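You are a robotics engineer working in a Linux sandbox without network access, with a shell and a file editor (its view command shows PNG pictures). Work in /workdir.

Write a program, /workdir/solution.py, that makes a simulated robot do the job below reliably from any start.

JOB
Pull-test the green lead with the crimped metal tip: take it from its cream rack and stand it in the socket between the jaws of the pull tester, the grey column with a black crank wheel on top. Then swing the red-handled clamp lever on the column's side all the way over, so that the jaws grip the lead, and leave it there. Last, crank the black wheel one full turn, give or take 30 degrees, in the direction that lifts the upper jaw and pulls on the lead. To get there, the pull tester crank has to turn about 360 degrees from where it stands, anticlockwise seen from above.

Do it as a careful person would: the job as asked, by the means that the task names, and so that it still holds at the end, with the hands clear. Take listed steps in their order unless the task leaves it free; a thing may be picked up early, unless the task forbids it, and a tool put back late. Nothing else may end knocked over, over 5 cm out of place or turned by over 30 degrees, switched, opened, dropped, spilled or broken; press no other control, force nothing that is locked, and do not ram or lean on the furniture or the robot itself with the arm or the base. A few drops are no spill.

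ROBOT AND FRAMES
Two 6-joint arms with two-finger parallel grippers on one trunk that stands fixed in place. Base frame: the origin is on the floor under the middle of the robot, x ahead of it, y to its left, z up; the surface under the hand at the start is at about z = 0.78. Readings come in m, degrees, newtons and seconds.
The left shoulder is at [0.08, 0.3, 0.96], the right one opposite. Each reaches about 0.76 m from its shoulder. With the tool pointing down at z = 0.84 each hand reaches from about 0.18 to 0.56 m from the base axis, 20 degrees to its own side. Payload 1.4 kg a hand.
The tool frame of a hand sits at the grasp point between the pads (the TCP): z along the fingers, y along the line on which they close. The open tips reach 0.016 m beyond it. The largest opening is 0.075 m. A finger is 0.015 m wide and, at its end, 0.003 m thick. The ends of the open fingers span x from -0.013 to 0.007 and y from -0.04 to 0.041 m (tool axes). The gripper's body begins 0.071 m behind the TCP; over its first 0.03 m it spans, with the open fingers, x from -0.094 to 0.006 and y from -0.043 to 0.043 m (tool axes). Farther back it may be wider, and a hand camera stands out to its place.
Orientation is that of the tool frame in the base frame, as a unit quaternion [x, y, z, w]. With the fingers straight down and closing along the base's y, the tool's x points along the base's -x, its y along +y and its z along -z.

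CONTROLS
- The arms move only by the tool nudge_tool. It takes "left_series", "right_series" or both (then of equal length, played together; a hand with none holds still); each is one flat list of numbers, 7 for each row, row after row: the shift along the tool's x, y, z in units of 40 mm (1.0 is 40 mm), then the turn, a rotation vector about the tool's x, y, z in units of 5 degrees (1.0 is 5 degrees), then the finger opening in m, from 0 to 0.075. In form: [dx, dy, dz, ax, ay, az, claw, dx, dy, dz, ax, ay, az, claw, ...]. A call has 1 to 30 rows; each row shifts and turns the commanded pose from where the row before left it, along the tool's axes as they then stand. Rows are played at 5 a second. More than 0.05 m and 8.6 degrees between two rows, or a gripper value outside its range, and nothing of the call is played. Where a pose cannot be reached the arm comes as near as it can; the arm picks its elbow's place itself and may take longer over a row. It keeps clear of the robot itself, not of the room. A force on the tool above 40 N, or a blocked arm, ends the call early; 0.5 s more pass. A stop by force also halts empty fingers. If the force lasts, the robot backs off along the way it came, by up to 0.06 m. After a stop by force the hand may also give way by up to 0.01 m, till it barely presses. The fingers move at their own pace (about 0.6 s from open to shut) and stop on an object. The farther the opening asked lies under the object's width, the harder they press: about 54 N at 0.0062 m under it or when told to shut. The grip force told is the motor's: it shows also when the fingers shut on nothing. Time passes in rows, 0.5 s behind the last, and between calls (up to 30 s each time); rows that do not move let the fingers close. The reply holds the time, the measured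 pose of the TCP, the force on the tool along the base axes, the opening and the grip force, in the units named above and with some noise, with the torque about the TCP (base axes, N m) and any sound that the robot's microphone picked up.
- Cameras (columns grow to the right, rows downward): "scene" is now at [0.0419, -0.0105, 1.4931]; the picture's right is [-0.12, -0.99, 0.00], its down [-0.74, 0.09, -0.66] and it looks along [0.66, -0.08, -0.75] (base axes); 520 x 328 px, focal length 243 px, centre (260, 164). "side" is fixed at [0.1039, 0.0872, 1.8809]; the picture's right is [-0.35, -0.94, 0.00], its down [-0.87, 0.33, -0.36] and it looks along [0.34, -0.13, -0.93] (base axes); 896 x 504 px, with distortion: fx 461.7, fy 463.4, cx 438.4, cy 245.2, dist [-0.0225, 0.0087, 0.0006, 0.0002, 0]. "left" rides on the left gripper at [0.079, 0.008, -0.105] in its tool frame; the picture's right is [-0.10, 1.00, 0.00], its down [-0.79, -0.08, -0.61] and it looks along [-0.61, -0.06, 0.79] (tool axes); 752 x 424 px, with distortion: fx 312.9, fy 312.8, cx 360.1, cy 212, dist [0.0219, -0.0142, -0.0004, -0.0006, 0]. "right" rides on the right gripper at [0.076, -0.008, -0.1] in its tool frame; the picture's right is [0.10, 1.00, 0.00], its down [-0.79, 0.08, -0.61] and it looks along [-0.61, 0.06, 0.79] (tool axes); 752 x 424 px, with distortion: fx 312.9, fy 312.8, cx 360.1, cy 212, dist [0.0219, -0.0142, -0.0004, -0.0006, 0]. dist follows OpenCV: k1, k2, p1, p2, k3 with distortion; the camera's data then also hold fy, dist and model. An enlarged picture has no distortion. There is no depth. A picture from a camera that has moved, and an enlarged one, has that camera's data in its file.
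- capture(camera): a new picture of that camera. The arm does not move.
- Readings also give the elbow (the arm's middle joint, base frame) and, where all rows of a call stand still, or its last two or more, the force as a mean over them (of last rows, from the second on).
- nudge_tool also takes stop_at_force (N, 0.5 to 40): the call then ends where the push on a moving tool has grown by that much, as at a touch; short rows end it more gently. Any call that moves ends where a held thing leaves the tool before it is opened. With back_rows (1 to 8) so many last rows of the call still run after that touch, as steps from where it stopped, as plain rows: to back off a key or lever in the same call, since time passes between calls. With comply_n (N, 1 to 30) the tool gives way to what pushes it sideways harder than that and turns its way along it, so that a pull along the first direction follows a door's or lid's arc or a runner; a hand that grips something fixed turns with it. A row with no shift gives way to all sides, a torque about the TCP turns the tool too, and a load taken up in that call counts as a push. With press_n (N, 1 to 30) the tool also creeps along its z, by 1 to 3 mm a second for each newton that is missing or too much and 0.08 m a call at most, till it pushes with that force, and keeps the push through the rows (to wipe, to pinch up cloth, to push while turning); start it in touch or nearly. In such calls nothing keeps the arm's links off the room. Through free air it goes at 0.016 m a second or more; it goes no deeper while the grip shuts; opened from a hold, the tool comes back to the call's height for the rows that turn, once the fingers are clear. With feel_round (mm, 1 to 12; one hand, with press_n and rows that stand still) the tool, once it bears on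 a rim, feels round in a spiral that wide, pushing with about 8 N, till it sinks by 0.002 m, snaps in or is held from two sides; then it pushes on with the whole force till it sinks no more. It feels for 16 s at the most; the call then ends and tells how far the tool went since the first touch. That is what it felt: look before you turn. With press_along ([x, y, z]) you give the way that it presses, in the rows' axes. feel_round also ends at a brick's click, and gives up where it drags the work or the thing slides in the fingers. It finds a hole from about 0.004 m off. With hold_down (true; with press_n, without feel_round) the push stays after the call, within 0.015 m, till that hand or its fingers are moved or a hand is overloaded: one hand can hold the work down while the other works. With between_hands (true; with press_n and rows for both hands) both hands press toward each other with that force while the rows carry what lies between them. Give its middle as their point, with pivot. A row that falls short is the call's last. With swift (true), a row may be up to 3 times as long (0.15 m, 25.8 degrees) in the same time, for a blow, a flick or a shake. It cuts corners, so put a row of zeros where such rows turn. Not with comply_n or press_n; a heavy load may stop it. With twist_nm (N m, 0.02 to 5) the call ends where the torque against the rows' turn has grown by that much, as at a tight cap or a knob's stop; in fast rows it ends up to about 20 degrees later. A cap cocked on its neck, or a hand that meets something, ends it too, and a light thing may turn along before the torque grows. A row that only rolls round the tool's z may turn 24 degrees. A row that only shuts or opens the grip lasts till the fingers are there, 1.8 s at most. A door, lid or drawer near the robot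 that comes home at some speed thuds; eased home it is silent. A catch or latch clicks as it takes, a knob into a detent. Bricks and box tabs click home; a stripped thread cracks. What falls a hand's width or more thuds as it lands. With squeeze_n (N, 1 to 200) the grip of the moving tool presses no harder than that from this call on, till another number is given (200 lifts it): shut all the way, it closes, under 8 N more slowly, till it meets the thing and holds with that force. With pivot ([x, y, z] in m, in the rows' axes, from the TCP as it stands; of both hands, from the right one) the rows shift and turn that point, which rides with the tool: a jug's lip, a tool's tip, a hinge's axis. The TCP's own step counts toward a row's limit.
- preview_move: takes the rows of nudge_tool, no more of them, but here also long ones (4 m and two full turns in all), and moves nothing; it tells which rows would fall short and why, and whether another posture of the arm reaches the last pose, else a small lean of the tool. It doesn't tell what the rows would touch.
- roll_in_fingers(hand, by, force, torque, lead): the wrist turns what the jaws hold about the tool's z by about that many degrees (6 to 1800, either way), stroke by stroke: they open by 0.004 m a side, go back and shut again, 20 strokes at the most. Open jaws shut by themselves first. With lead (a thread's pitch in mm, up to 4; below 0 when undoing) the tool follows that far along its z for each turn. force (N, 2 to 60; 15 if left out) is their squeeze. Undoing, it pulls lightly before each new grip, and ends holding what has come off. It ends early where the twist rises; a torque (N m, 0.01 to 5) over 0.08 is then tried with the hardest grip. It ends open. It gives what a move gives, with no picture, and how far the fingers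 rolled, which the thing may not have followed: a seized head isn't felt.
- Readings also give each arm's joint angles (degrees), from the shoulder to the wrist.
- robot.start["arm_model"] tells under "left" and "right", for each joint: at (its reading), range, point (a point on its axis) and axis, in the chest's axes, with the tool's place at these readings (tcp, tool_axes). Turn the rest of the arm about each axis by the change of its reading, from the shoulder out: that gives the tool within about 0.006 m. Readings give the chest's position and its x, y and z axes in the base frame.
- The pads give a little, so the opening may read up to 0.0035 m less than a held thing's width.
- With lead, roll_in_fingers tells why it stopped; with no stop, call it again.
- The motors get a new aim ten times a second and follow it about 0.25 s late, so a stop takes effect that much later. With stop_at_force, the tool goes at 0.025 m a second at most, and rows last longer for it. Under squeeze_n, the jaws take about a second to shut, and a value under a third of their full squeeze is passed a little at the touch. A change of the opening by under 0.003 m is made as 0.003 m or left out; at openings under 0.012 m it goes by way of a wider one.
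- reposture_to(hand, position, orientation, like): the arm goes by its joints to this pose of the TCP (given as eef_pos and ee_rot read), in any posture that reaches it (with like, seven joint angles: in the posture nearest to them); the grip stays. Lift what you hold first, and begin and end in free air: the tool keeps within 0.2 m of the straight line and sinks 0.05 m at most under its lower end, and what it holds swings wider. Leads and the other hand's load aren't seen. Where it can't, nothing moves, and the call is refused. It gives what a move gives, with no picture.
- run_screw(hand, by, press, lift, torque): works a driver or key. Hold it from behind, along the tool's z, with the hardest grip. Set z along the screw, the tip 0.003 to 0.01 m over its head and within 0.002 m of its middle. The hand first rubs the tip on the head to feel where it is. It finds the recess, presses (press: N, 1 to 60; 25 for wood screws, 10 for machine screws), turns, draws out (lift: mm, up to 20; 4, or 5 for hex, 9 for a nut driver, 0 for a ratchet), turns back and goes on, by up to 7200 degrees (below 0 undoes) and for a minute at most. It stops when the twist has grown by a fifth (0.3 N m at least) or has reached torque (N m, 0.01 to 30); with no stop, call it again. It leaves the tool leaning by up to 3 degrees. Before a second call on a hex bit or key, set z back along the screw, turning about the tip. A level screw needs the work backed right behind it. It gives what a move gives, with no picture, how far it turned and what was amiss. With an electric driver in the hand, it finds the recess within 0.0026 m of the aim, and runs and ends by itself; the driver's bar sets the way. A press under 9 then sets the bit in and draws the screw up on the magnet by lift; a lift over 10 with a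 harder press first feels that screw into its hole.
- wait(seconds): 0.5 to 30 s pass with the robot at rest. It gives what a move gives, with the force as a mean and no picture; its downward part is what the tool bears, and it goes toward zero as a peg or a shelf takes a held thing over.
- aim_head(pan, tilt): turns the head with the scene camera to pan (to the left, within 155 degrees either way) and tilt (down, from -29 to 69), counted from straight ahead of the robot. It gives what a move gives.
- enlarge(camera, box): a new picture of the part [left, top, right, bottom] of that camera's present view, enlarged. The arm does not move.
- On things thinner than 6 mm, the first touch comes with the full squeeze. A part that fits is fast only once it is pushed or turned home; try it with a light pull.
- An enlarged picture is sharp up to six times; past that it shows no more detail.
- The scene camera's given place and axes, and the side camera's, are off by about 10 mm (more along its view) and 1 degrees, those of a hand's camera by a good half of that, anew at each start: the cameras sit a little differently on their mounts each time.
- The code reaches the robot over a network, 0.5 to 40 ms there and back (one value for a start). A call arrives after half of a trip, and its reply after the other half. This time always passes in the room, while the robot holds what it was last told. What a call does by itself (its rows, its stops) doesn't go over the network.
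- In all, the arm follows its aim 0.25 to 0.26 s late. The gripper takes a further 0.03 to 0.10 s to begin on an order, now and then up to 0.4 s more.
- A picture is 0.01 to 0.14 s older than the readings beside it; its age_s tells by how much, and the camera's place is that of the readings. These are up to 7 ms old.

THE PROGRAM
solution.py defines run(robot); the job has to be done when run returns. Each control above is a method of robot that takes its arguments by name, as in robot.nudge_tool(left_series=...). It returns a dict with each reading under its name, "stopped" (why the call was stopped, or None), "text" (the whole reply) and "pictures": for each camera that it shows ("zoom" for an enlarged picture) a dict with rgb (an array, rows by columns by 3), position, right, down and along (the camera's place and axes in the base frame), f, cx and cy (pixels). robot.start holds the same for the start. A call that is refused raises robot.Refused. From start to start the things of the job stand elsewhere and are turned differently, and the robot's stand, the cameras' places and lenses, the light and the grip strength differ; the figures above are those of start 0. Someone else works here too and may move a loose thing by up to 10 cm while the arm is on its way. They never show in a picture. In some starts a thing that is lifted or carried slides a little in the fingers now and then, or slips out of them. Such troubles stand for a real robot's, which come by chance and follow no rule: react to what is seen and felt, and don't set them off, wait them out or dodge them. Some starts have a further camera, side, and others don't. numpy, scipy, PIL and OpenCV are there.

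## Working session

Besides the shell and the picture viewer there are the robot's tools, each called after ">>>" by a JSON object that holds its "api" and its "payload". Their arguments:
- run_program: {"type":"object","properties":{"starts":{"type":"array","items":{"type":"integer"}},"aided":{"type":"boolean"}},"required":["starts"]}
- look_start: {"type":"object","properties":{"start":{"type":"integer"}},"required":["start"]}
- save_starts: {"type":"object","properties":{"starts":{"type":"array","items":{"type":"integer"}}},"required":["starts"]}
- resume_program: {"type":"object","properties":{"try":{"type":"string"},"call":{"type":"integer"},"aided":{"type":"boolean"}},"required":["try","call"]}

Start 0 reads:
clock: 0.0
left_eef_pos: [0.3017, 0.3002, 0.8861]
left_ee_rot: [0.005, 1.0, 0.002, -0.009]
left_force: [0.7, -0.7, 0.2]
left_ft_torque: [-0.03, 0.04, -0.02]
left_width: 0.0751
left_gripper_force: 0.1
left_joint angles: [0.2, 7.9, 0.0, 118.1, 54.9, 90.2, -0.4]
left_elbow: [0.116, 0.2999, 1.221]
right_eef_pos: [0.306, -0.2987, 0.8844]
right_ee_rot: [-0.004, 1.0, 0.002, 0.002]
right_force: [0.2, -0.1, 0.8]
right_ft_torque: [0.01, 0.02, -0.05]
right_width: 0.0751
right_gripper_force: 0.1
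right_joint angles: [0.2, 7.9, 0.0, 118.4, 53.6, 89.8, -0.3]
right_elbow: [0.1158, -0.3001, 1.221]
chest position: [0.0001, 0.0001, 0.96]
chest axes: [[1.0, 0.0, 0.0], [0.0, 1.0, 0.0], [0.0, 0.0, 1.0]]
head pan, tilt: [-6.8, 48.4]
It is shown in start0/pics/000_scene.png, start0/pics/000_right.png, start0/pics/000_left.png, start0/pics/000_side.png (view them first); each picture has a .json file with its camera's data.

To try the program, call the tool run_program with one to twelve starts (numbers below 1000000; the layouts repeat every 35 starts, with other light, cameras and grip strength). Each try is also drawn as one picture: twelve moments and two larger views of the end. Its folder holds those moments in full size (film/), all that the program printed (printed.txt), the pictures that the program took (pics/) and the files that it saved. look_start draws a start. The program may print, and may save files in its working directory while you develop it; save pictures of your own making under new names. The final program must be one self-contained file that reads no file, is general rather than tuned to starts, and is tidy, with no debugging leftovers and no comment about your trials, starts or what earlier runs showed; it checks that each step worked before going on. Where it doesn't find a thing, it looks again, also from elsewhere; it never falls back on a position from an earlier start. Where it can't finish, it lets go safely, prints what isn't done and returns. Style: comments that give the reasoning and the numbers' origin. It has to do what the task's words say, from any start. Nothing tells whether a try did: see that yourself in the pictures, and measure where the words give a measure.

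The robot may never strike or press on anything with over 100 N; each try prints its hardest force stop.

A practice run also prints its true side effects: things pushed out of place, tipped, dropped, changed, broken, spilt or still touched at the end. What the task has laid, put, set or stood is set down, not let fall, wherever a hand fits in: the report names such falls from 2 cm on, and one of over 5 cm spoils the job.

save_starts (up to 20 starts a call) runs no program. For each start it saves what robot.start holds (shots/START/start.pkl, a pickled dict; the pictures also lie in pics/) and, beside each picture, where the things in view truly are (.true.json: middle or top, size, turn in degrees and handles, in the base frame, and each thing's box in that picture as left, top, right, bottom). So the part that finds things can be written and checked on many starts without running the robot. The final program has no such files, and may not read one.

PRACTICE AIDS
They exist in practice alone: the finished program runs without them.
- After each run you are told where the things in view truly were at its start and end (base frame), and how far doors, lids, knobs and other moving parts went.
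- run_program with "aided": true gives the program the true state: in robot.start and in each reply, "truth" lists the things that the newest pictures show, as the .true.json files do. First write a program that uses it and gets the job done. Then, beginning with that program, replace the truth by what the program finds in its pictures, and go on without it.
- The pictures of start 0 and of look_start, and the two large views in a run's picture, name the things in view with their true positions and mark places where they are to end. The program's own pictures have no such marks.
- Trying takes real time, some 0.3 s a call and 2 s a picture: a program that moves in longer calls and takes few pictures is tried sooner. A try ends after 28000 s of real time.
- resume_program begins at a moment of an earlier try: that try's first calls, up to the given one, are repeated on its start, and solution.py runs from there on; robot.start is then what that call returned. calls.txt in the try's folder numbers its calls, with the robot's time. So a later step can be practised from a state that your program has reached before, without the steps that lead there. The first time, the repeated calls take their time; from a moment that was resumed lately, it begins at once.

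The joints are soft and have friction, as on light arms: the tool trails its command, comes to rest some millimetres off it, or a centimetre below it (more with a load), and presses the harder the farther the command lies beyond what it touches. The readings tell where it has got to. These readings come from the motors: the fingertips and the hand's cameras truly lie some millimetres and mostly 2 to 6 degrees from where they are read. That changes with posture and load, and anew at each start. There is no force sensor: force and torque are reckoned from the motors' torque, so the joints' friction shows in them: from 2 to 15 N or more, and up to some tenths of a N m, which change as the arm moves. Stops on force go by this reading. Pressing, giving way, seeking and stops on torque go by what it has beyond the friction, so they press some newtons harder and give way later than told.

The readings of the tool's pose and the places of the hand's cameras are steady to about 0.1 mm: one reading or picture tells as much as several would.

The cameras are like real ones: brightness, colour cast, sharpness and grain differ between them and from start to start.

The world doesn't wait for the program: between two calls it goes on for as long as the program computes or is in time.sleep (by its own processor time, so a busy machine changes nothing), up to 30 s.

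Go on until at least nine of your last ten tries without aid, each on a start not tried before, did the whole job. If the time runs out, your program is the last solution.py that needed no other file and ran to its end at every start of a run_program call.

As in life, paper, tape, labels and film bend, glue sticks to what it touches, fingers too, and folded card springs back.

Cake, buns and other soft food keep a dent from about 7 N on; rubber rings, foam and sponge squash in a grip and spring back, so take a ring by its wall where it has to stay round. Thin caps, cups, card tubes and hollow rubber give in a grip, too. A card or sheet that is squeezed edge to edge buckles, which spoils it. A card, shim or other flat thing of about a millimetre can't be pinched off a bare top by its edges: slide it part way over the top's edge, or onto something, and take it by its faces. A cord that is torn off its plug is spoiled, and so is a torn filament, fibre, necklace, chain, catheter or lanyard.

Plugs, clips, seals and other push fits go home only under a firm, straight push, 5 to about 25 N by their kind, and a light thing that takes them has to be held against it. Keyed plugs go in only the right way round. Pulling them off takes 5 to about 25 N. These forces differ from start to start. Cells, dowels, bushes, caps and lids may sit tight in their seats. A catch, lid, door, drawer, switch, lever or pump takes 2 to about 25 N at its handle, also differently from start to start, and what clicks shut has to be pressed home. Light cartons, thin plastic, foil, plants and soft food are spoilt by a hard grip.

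```bash
cd /workdir; ls -laR . | head -50; cat start0/pics/*.json; nproc; free -g; python3 -V
```

```text
.:
total 16
drwxr-xr-x  4 agent agent 4096 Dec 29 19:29 .
drwxr-xr-x 22 root  root  4096 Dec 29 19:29 ..
drwxr-xr-x  2 agent agent 4096 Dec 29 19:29 pics
drwxr-xr-x  3 agent agent 4096 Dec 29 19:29 start0

./pics:
total 8
drwxr-xr-x 2 agent agent 4096 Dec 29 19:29 .
drwxr-xr-x 4 agent agent 4096 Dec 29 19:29 ..

./start0:
total 12
drwxr-xr-x 3 agent agent 4096 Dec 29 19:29 .
drwxr-xr-x 4 agent agent 4096 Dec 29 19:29 ..
drwxr-xr-x 2 agent agent 4096 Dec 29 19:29 pics

./start0/pics:
total 1648
drwxr-xr-x 2 agent agent   4096 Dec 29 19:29 .
drwxr-xr-x 3 agent agent   4096 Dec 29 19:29 ..
-rw-r--r-- 1 agent agent    277 Jan  1  1970 000_left.json
-rw-r--r-- 1 agent agent 334331 Jan  1  1970 000_left.png
-rw-r--r-- 1 agent agent    275 Jan  1  1970 000_right.json
-rw-r--r-- 1 agent agent 424631 Jan  1  1970 000_right.png
-rw-r--r-- 1 agent agent    199 Jan  1  1970 000_scene.json
-rw-r--r-- 1 agent agent 277077 Jan  1  1970 000_scene.png
-rw-r--r-- 1 agent agent    277 Jan  1  1970 000_side.json
-rw-r--r-- 1 agent agent 621790 Jan  1  1970 000_side.png
{"position": [0.224, 0.3089, 0.9932], "right": [0.1071, 0.9942, 0.0017], "down": [0.7979, -0.087, 0.5966], "along": [0.5933, -0.0625, -0.8026], "f": 312.9, "cx": 360.1, "cy": 212.0, "fy": 312.8, "dist": [0.0219, -0.0142, -0.0004, -0.0006, 0], "model": "radial", "age_s": 0.101}{"position": [0.23, -0.308, 0.9853], "right": [-0.1069, 0.9942, 0.004], "down": [0.7857, 0.0819, 0.6131], "along": [0.6093, 0.0686, -0.7899], "f": 312.9, "cx": 360.1, "cy": 212.0, "fy": 312.8, "dist": [0.0219, -0.0142, -0.0004, -0.0006, 0], "model": "radial", "age_s": 0.088}{"position": [0.0419, -0.0105, 1.4931], "right": [-0.1182, -0.993, 0.0], "down":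 [-0.7424, 0.0884, -0.6641], "along": [0.6595, -0.0785, -0.7476], "f": 242.7, "cx": 260.0, "cy": 164.0, "age_s": 0.091}{"position": [0.1039, 0.0872, 1.8809], "right": [-0.3545, -0.9351, 0.0], "down": [-0.8725, 0.3308, -0.3595], "along": [0.3362, -0.1274, -0.9331], "f": 461.7, "cx": 438.4, "cy": 245.2, "fy": 463.4, "dist": [-0.0225, 0.0087, 0.0006, 0.0002, 0], "model": "radial", "age_s": 0.087}2
               total        used        free      shared  buff/cache   available
Mem:               3           0           3           0           0           3
Swap:              0           0           0
Python 3.13.15
```

View /workdir/start0/pics/000_scene.png

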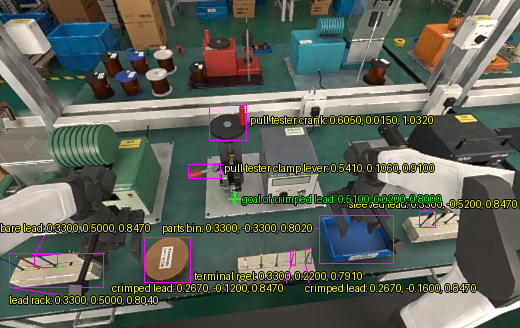

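View /workdir/start0/pics/000_side.png

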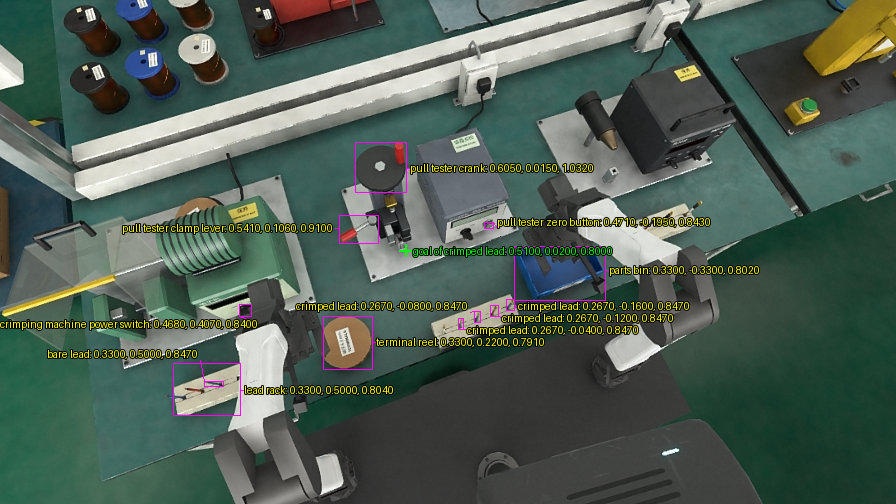

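View /workdir/start0/pics/000_left.png

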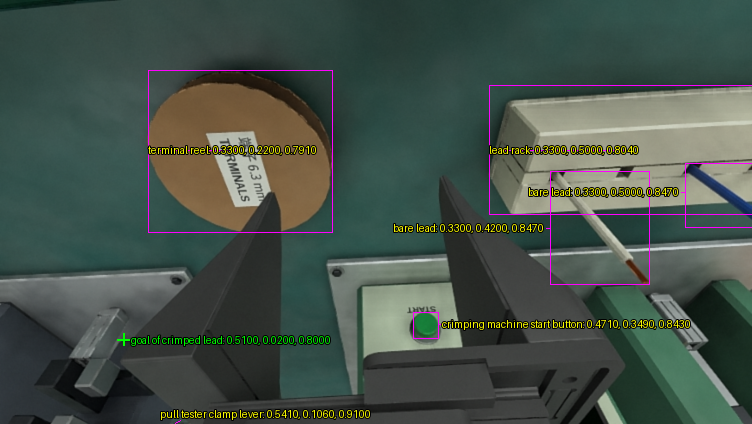

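View /workdir/start0/pics/000_right.png

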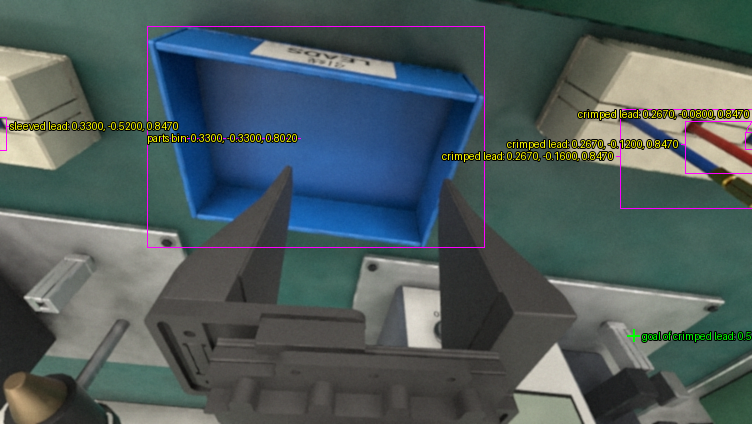

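>>> {"api": "save_starts", "payload": {"starts": [0,1,2,3,4,5,6,7,8,9,10,11,12,13,14,15,16,17,18,19]}}

```text
shots/0: start.pkl, pics/000_scene.true.json, pics/000_right.true.json, pics/000_left.true.json, pics/000_side.true.json
shots/1: start.pkl, pics/000_scene.true.json, pics/000_right.true.json, pics/000_left.true.json, pics/000_side.true.json
shots/2: start.pkl, pics/000_scene.true.json, pics/000_right.true.json, pics/000_left.true.json, pics/000_side.true.json
shots/3: start.pkl, pics/000_scene.true.json, pics/000_right.true.json, pics/000_left.true.json, pics/000_side.true.json
shots/4: start.pkl, pics/000_scene.true.json, pics/000_right.true.json, pics/000_left.true.json, pics/000_side.true.json
shots/5: start.pkl, pics/000_scene.true.json, pics/000_right.true.json, pics/000_left.true.json, pics/000_side.true.json
shots/6: start.pkl, pics/000_scene.true.json, pics/000_right.true.json, pics/000_left.true.json, pics/000_side.true.json
shots/7: start.pkl, pics/000_scene.true.json, pics/000_right.true.json, pics/000_left.true.json, pics/000_side.true.json
start 8: the simulator could not run this start; take another
shots/9: start.pkl, pics/000_scene.true.json, pics/000_right.true.json, pics/000_left.true.json, pics/000_side.true.json
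shots/10: start.pkl, pics/000_scene.true.json, pics/000_right.true.json, pics/000_left.true.json, pics/000_side.true.json
shots/11: start.pkl, pics/000_scene.true.json, pics/000_right.true.json, pics/000_left.true.json, pics/000_side.true.json
start 12: the simulator could not run this start; take another
start 13: the simulator could not run this start; take another
shots/14: start.pkl, pics/000_scene.true.json, pics/000_right.true.json, pics/000_left.true.json, pics/000_side.true.json
shots/15: start.pkl, pics/000_scene.true.json, pics/000_right.true.json, pics/000_left.true.json, pics/000_side.true.json
shots/16: start.pkl, pics/000_scene.true.json, pics/000_right.true.json, pics/000_left.true.json, pics/000_side.true.json
start 17: the simulator could not run this start; take another
shots/18: start.pkl, pics/000_scene.true.json, pics/000_right.true.json, pics/000_left.true.json, pics/000_side.true.json
shots/19: start.pkl, pics/000_scene.true.json, pics/000_right.true.json, pics/000_left.true.json, pics/000_side.true.json
```

>>> {"api": "look_start", "payload": {"start": 1}}

```text
clock: 0.0
left_eef_pos: [0.397, 0.3025, 0.8853]
left_ee_rot: [0.0, 1.0, 0.003, 0.001]
left_force: [-0.5, 1.1, -0.6]
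left_ft_torque: [0.03, -0.03, -0.02]
left_width: 0.075
left_gripper_force: 0.0
left_joint angles: [-0.2, 26.7, 0.0, 93.3, 60.0, 90.3, -0.3]
left_elbow: [0.1982, 0.3013, 1.196]
right_eef_pos: [0.3936, -0.2996, 0.8847]
right_ee_rot: [-0.001, 1.0, 0.004, -0.007]
right_force: [-0.3, -0.4, -0.2]
right_ft_torque: [-0.01, 0.02, 0.01]
right_width: 0.075
right_gripper_force: 0.2
right_joint angles: [-0.1, 26.8, 0.0, 93.4, 60.6, 89.6, -0.3]
right_elbow: [0.1989, -0.3001, 1.196]
chest position: [-0.0, -0.0001, 0.96]
chest axes: [[1.0, 0.0, 0.0], [0.0, 1.0, 0.0], [0.0, 0.0, 1.0]]
head pan, tilt: [0.7, 54.4]
pictures: runs/002_start1/pics/000_scene.png, runs/002_start1/pics/000_right.png, runs/002_start1/pics/000_left.png, runs/002_start1/pics/000_side.png
```

>>> {"api": "save_starts", "payload": {"starts": [20,21,22,23,24,25,26,27,28,29,30,31,32,33,34,43,47,48,52]}}

```text
shots/20: start.pkl, pics/000_scene.true.json, pics/000_right.true.json, pics/000_left.true.json, pics/000_side.true.json
shots/21: start.pkl, pics/000_scene.true.json, pics/000_right.true.json, pics/000_left.true.json, pics/000_side.true.json
start 22: the simulator could not run this start; take another
shots/23: start.pkl, pics/000_scene.true.json, pics/000_right.true.json, pics/000_left.true.json, pics/000_side.true.json
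shots/24: start.pkl, pics/000_scene.true.json, pics/000_right.true.json, pics/000_left.true.json, pics/000_side.true.json
start 25: the simulator could not run this start; take another
shots/26: start.pkl, pics/000_scene.true.json, pics/000_right.true.json, pics/000_left.true.json, pics/000_side.true.json
shots/27: start.pkl, pics/000_scene.true.json, pics/000_right.true.json, pics/000_left.true.json, pics/000_side.true.json
start 28: the simulator could not run this start; take another
start 29: the simulator could not run this start; take another
start 30: the simulator could not run this start; take another
start 31: the simulator could not run this start; take another
start 32: the simulator could not run this start; take another
shots/33: start.pkl, pics/000_scene.true.json, pics/000_right.true.json, pics/000_left.true.json, pics/000_side.true.json
shots/34: start.pkl, pics/000_scene.true.json, pics/000_right.true.json, pics/000_left.true.json, pics/000_side.true.json
shots/43: start.pkl, pics/000_scene.true.json, pics/000_right.true.json, pics/000_left.true.json, pics/000_side.true.json
shots/47: start.pkl, pics/000_scene.true.json, pics/000_right.true.json, pics/000_left.true.json, pics/000_side.true.json
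start 48: the simulator could not run this start; take another
shots/52: start.pkl, pics/000_scene.true.json, pics/000_right.true.json, pics/000_left.true.json, pics/000_side.true.json
```

```bash
cd /workdir; cat shots/0/pics/000_side.true.json | python3 -m json.tool --compact; python3 -c "
import pickle
d=pickle.load(open('shots/0/start.pkl','rb'))
for k,v in d.items():
    if k=='pictures':
        for c,p in v.items(): print(c,{a:(b if a!='rgb' else b.shape) for a,b in p.items()})
    else: print(k,repr(v))
"; pip list 2>/dev/null
```

```text
{"time_s":0.0,"things":[{"name":"crimped lead","centre":[0.267,-0.04,0.847],"size":[0.005,0.005,0.118],"yaw":-180.0,"tilt":0,"foot_top_z":[0.788,0.906],"box":[458,318,463,329]},{"name":"pull tester lead socket","top":[0.51,0.02,0.8],"size":[0.009,0.009],"yaw":-90.0},{"name":"pull tester clamp lever","centre":[0.541,0.106,0.91],"handles":[[0.534,0.132,0.91]],"moves":"turns","axis":[0.0,0.0,1.0],"pivot":[0.55,0.07,0.91],"now":0.0,"shut_open":[0.0,70.0],"box":[339,215,378,243]},{"name":"pull tester crank","centre":[0.605,0.015,1.032],"handles":[[0.605,-0.025,1.067]],"moves":"turns","axis":[0.0,0.0,1.0],"pivot":[0.605,0.02,1.022],"now":-0.0,"shut_open":[0.0,360.0],"box":[355,142,406,192]},{"name":"parts bin","centre":[0.33,-0.33,0.802],"size":[0.18,0.12,0.045],"yaw":-90.0,"tilt":0,"foot_top_z":[0.78,0.825],"box":[514,246,605,300]},{"name":"terminal reel","centre":[0.33,0.22,0.791],"size":[0.12,0.12,0.022],"yaw":-1.0,"tilt":0,"foot_top_z":[0.78,0.802],"box":[323,316,372,369]},{"name":"bare lead","centre":[0.33,0.42,0.847],"size":[0.005,0.005,0.118],"yaw":0.0,"tilt":0,"foot_top_z":[0.788,0.906]},{"name":"crimped lead","centre":[0.267,-0.16,0.847],"size":[0.005,0.005,0.118],"yaw":180.0,"tilt":0,"foot_top_z":[0.788,0.906],"box":[506,299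,514,310]},{"name":"crimping machine start button","centre":[0.471,0.349,0.843],"handles":[[0.467,0.349,0.843]],"moves":"slides","axis":[1.0,0.0,0.0],"now":-0.0,"shut_open":[0.0,0.004]},{"name":"crimped lead","centre":[0.267,-0.12,0.847],"size":[0.005,0.005,0.118],"yaw":180.0,"tilt":0,"foot_top_z":[0.788,0.906],"box":[490,305,498,316]},{"name":"pull tester zero button","centre":[0.471,-0.195,0.843],"handles":[[0.467,-0.195,0.843]],"moves":"slides","axis":[1.0,0.0,0.0],"now":-0.0,"shut_open":[0.0,0.004],"box":[484,222,493,228]},{"name":"crimping machine power switch","centre":[0.468,0.407,0.84],"handles":[[0.462,0.407,0.84]],"moves":"turns","axis":[1.0,0.0,0.0],"pivot":[0.48,0.407,0.84],"now":-0.0,"shut_open":[0.0,90.0],"box":[239,304,251,316]},{"name":"bare lead","centre":[0.33,0.5,0.847],"size":[0.005,0.005,0.118],"yaw":0.0,"tilt":0,"foot_top_z":[0.788,0.906],"box":[204,381,223,386]},{"name":"lead rack","centre":[0.33,0.5,0.804],"size":[0.2,0.06,0.048],"yaw":-90.0,"tilt":0,"foot_top_z":[0.78,0.828],"box":[173,363,240,415]},{"name":"sleeved lead","centre":[0.33,-0.52,0.847],"size":[0.005,0.005,0.118],"yaw":0.0,"tilt":0,"foot_top_z":[0.788,0.906]},{"name":"crimped lead","centre":[0.267,-0.08,0.847],"size":[0.005,0.005,0.118],"yaw":180.0,"tilt":0,"foot_top_z":[0.788,0.906],"box":[474,311,480,322]}]}
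stopped None
text 'clock: 0.0\nleft_eef_pos: [0.3017, 0.3002, 0.8861]\nleft_ee_rot: [0.005, 1.0, 0.002, -0.009]\nleft_force: [0.7, -0.7, 0.2]\nleft_ft_torque: [-0.03, 0.04, -0.02]\nleft_width: 0.0751\nleft_gripper_force: 0.1\nleft_joint angles: [0.2, 7.9, 0.0, 118.1, 54.9, 90.2, -0.4]\nleft_elbow: [0.116, 0.2999, 1.221]\nright_eef_pos: [0.306, -0.2987, 0.8844]\nright_ee_rot: [-0.004, 1.0, 0.002, 0.002]\nright_force: [0.2, -0.1, 0.8]\nright_ft_torque: [0.01, 0.02, -0.05]\nright_width: 0.0751\nright_gripper_force: 0.1\nright_joint angles: [0.2, 7.9, 0.0, 118.4, 53.6, 89.8, -0.3]\nright_elbow: [0.1158, -0.3001, 1.221]\nchest position: [0.0001, 0.0001, 0.96]\nchest axes: [[1.0, 0.0, 0.0], [0.0, 1.0, 0.0], [0.0, 0.0, 1.0]]\nhead pan, tilt: [-6.8, 48.4]'
clock 0.0
left_eef_pos [0.3017, 0.3002, 0.8861]
left_ee_rot [0.005, 1.0, 0.002, -0.009]
left_force [0.7, -0.7, 0.2]
left_ft_torque [-0.03, 0.04, -0.02]
left_width 0.0751
left_gripper_force 0.1
left_joint angles [0.2, 7.9, 0.0, 118.1, 54.9, 90.2, -0.4]
left_elbow [0.116, 0.2999, 1.221]
right_eef_pos [0.306, -0.2987, 0.8844]
right_ee_rot [-0.004, 1.0, 0.002, 0.002]
right_force [0.2, -0.1, 0.8]
right_ft_torque [0.01, 0.02, -0.05]
right_width 0.0751
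right_gripper_force 0.1
right_joint angles [0.2, 7.9, 0.0, 118.4, 53.6, 89.8, -0.3]
right_elbow [0.1158, -0.3001, 1.221]
chest position [0.0001, 0.0001, 0.96]
chest axes [[1.0, 0.0, 0.0], [0.0, 1.0, 0.0], [0.0, 0.0, 1.0]]
head pan, tilt [-6.8, 48.4]
scene {'position': array([ 0.0419, -0.0105,  1.4931]), 'right': array([-0.1182, -0.993 ,  0.    ]), 'down': array([-0.7424,  0.0884, -0.6641]), 'along': array([ 0.6595, -0.0785, -0.7476]), 'f': 242.7, 'cx': 260.0, 'cy': 164.0, 'age_s': 0.091, 'rgb': (328, 520, 3)}
right {'position': array([ 0.23  , -0.308 ,  0.9853]), 'right': array([-0.1069,  0.9942,  0.004 ]), 'down': array([0.7857, 0.0819, 0.6131]), 'along': array([ 0.6093,  0.0686, -0.7899]), 'f': 312.9, 'cx': 360.1, 'cy': 212.0, 'fy': 312.8, 'dist': array([ 0.0219, -0.0142, -0.0004, -0.0006,  0.    ]), 'model': 'radial', 'age_s': 0.088, 'rgb': (424, 752, 3)}
left {'position': array([0.224 , 0.3089, 0.9932]), 'right': array([0.1071, 0.9942, 0.0017]), 'down': array([ 0.7979, -0.087 ,  0.5966]), 'along': array([ 0.5933, -0.0625, -0.8026]), 'f': 312.9, 'cx': 360.1, 'cy': 212.0, 'fy': 312.8, 'dist': array([ 0.0219, -0.0142, -0.0004, -0.0006,  0.    ]), 'model': 'radial', 'age_s': 0.101, 'rgb': (424, 752, 3)}
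side {'position': array([0.1039, 0.0872, 1.8809]), 'right': array([-0.3545, -0.9351,  0.    ]), 'down': array([-0.8725,  0.3308, -0.3595]), 'along': array([ 0.3362, -0.1274, -0.9331]), 'f': 461.7, 'cx': 438.4, 'cy': 245.2, 'fy': 463.4, 'dist': array([-0.0225,  0.0087,  0.0006,  0.0002,  0.    ]), 'model': 'radial', 'age_s': 0.087, 'rgb': (504, 896, 3)}
arm_model {'left': {'at': [0.17, 7.94, 0.0, 118.15, 54.89, 90.24, -0.44], 'range': [[-148.0, 173.0], [-88.0, 118.0], [0.0, 0.0], [2.0, 175.0], [-88.0, 88.0], [2.0, 178.0], [-118.0, 118.0]], 'point': [[0.06, 0.3, -0.0409], [0.08, 0.2999, 0.0], [0.08, 0.2999, 0.0], [0.1165, 0.2998, 0.2615], [0.3498, 0.2991, 0.1656], [0.388, 0.2991, 0.091], [0.3479, 0.2993, 0.0563]], 'axis': [[0.0, 0.0, -1.0], [0.0029, 1.0, 0.0], [0.0, 0.0, 0.0], [0.0029, 1.0, 0.0], [0.0029, 1.0, 0.0], [0.9999, -0.0029, -0.0172], [0.0172, -0.0043, 0.9998]], 'slides': [False, False, False, False, False, False, False], 'tcp': [0.3017, 0.3003, -0.0739], 'tool_axes': [[-0.9998, 0.0105, 0.0172], [0.0106, 0.9999, 0.0041], [-0.0172, 0.0043, -0.9998]]}, 'right': {'at': [0.22, 7.9, 0.0, 118.39, 53.55, 89.76, -0.29], 'range': [[-148.0, 173.0], [-88.0, 118.0], [0.0, 0.0], [2.0, 175.0], [-88.0, 88.0], [2.0, 178.0], [-118.0, 118.0]], 'point': [[0.06, -0.3, -0.0409], [0.08, -0.2999, 0.0], [0.08, -0.2999, 0.0], [0.1163, -0.2998, 0.2615], [0.3493, -0.2989, 0.1648], [0.389, -0.2988, 0.091], [0.3496, -0.2988, 0.0555]], 'axis': [[0.0, 0.0, 1.0], [-0.0038, 1.0, 0.0], [0.0, 0.0, 0.0], [-0.0038, 1.0, 0.0], [-0.0038, 1.0, 0.0], [-1.0, -0.0038, -0.0028], [0.0027, 0.0043, -1.0]], 'slides': [False, False, False, False, False, False, False], 'tcp': [0.306, -0.2986, -0.0756], 'tool_axes': [[-1.0, -0.0088, -0.0028], [-0.0088, 1.0, 0.0042], [0.0027, 0.0043, -1.0]]}}
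```

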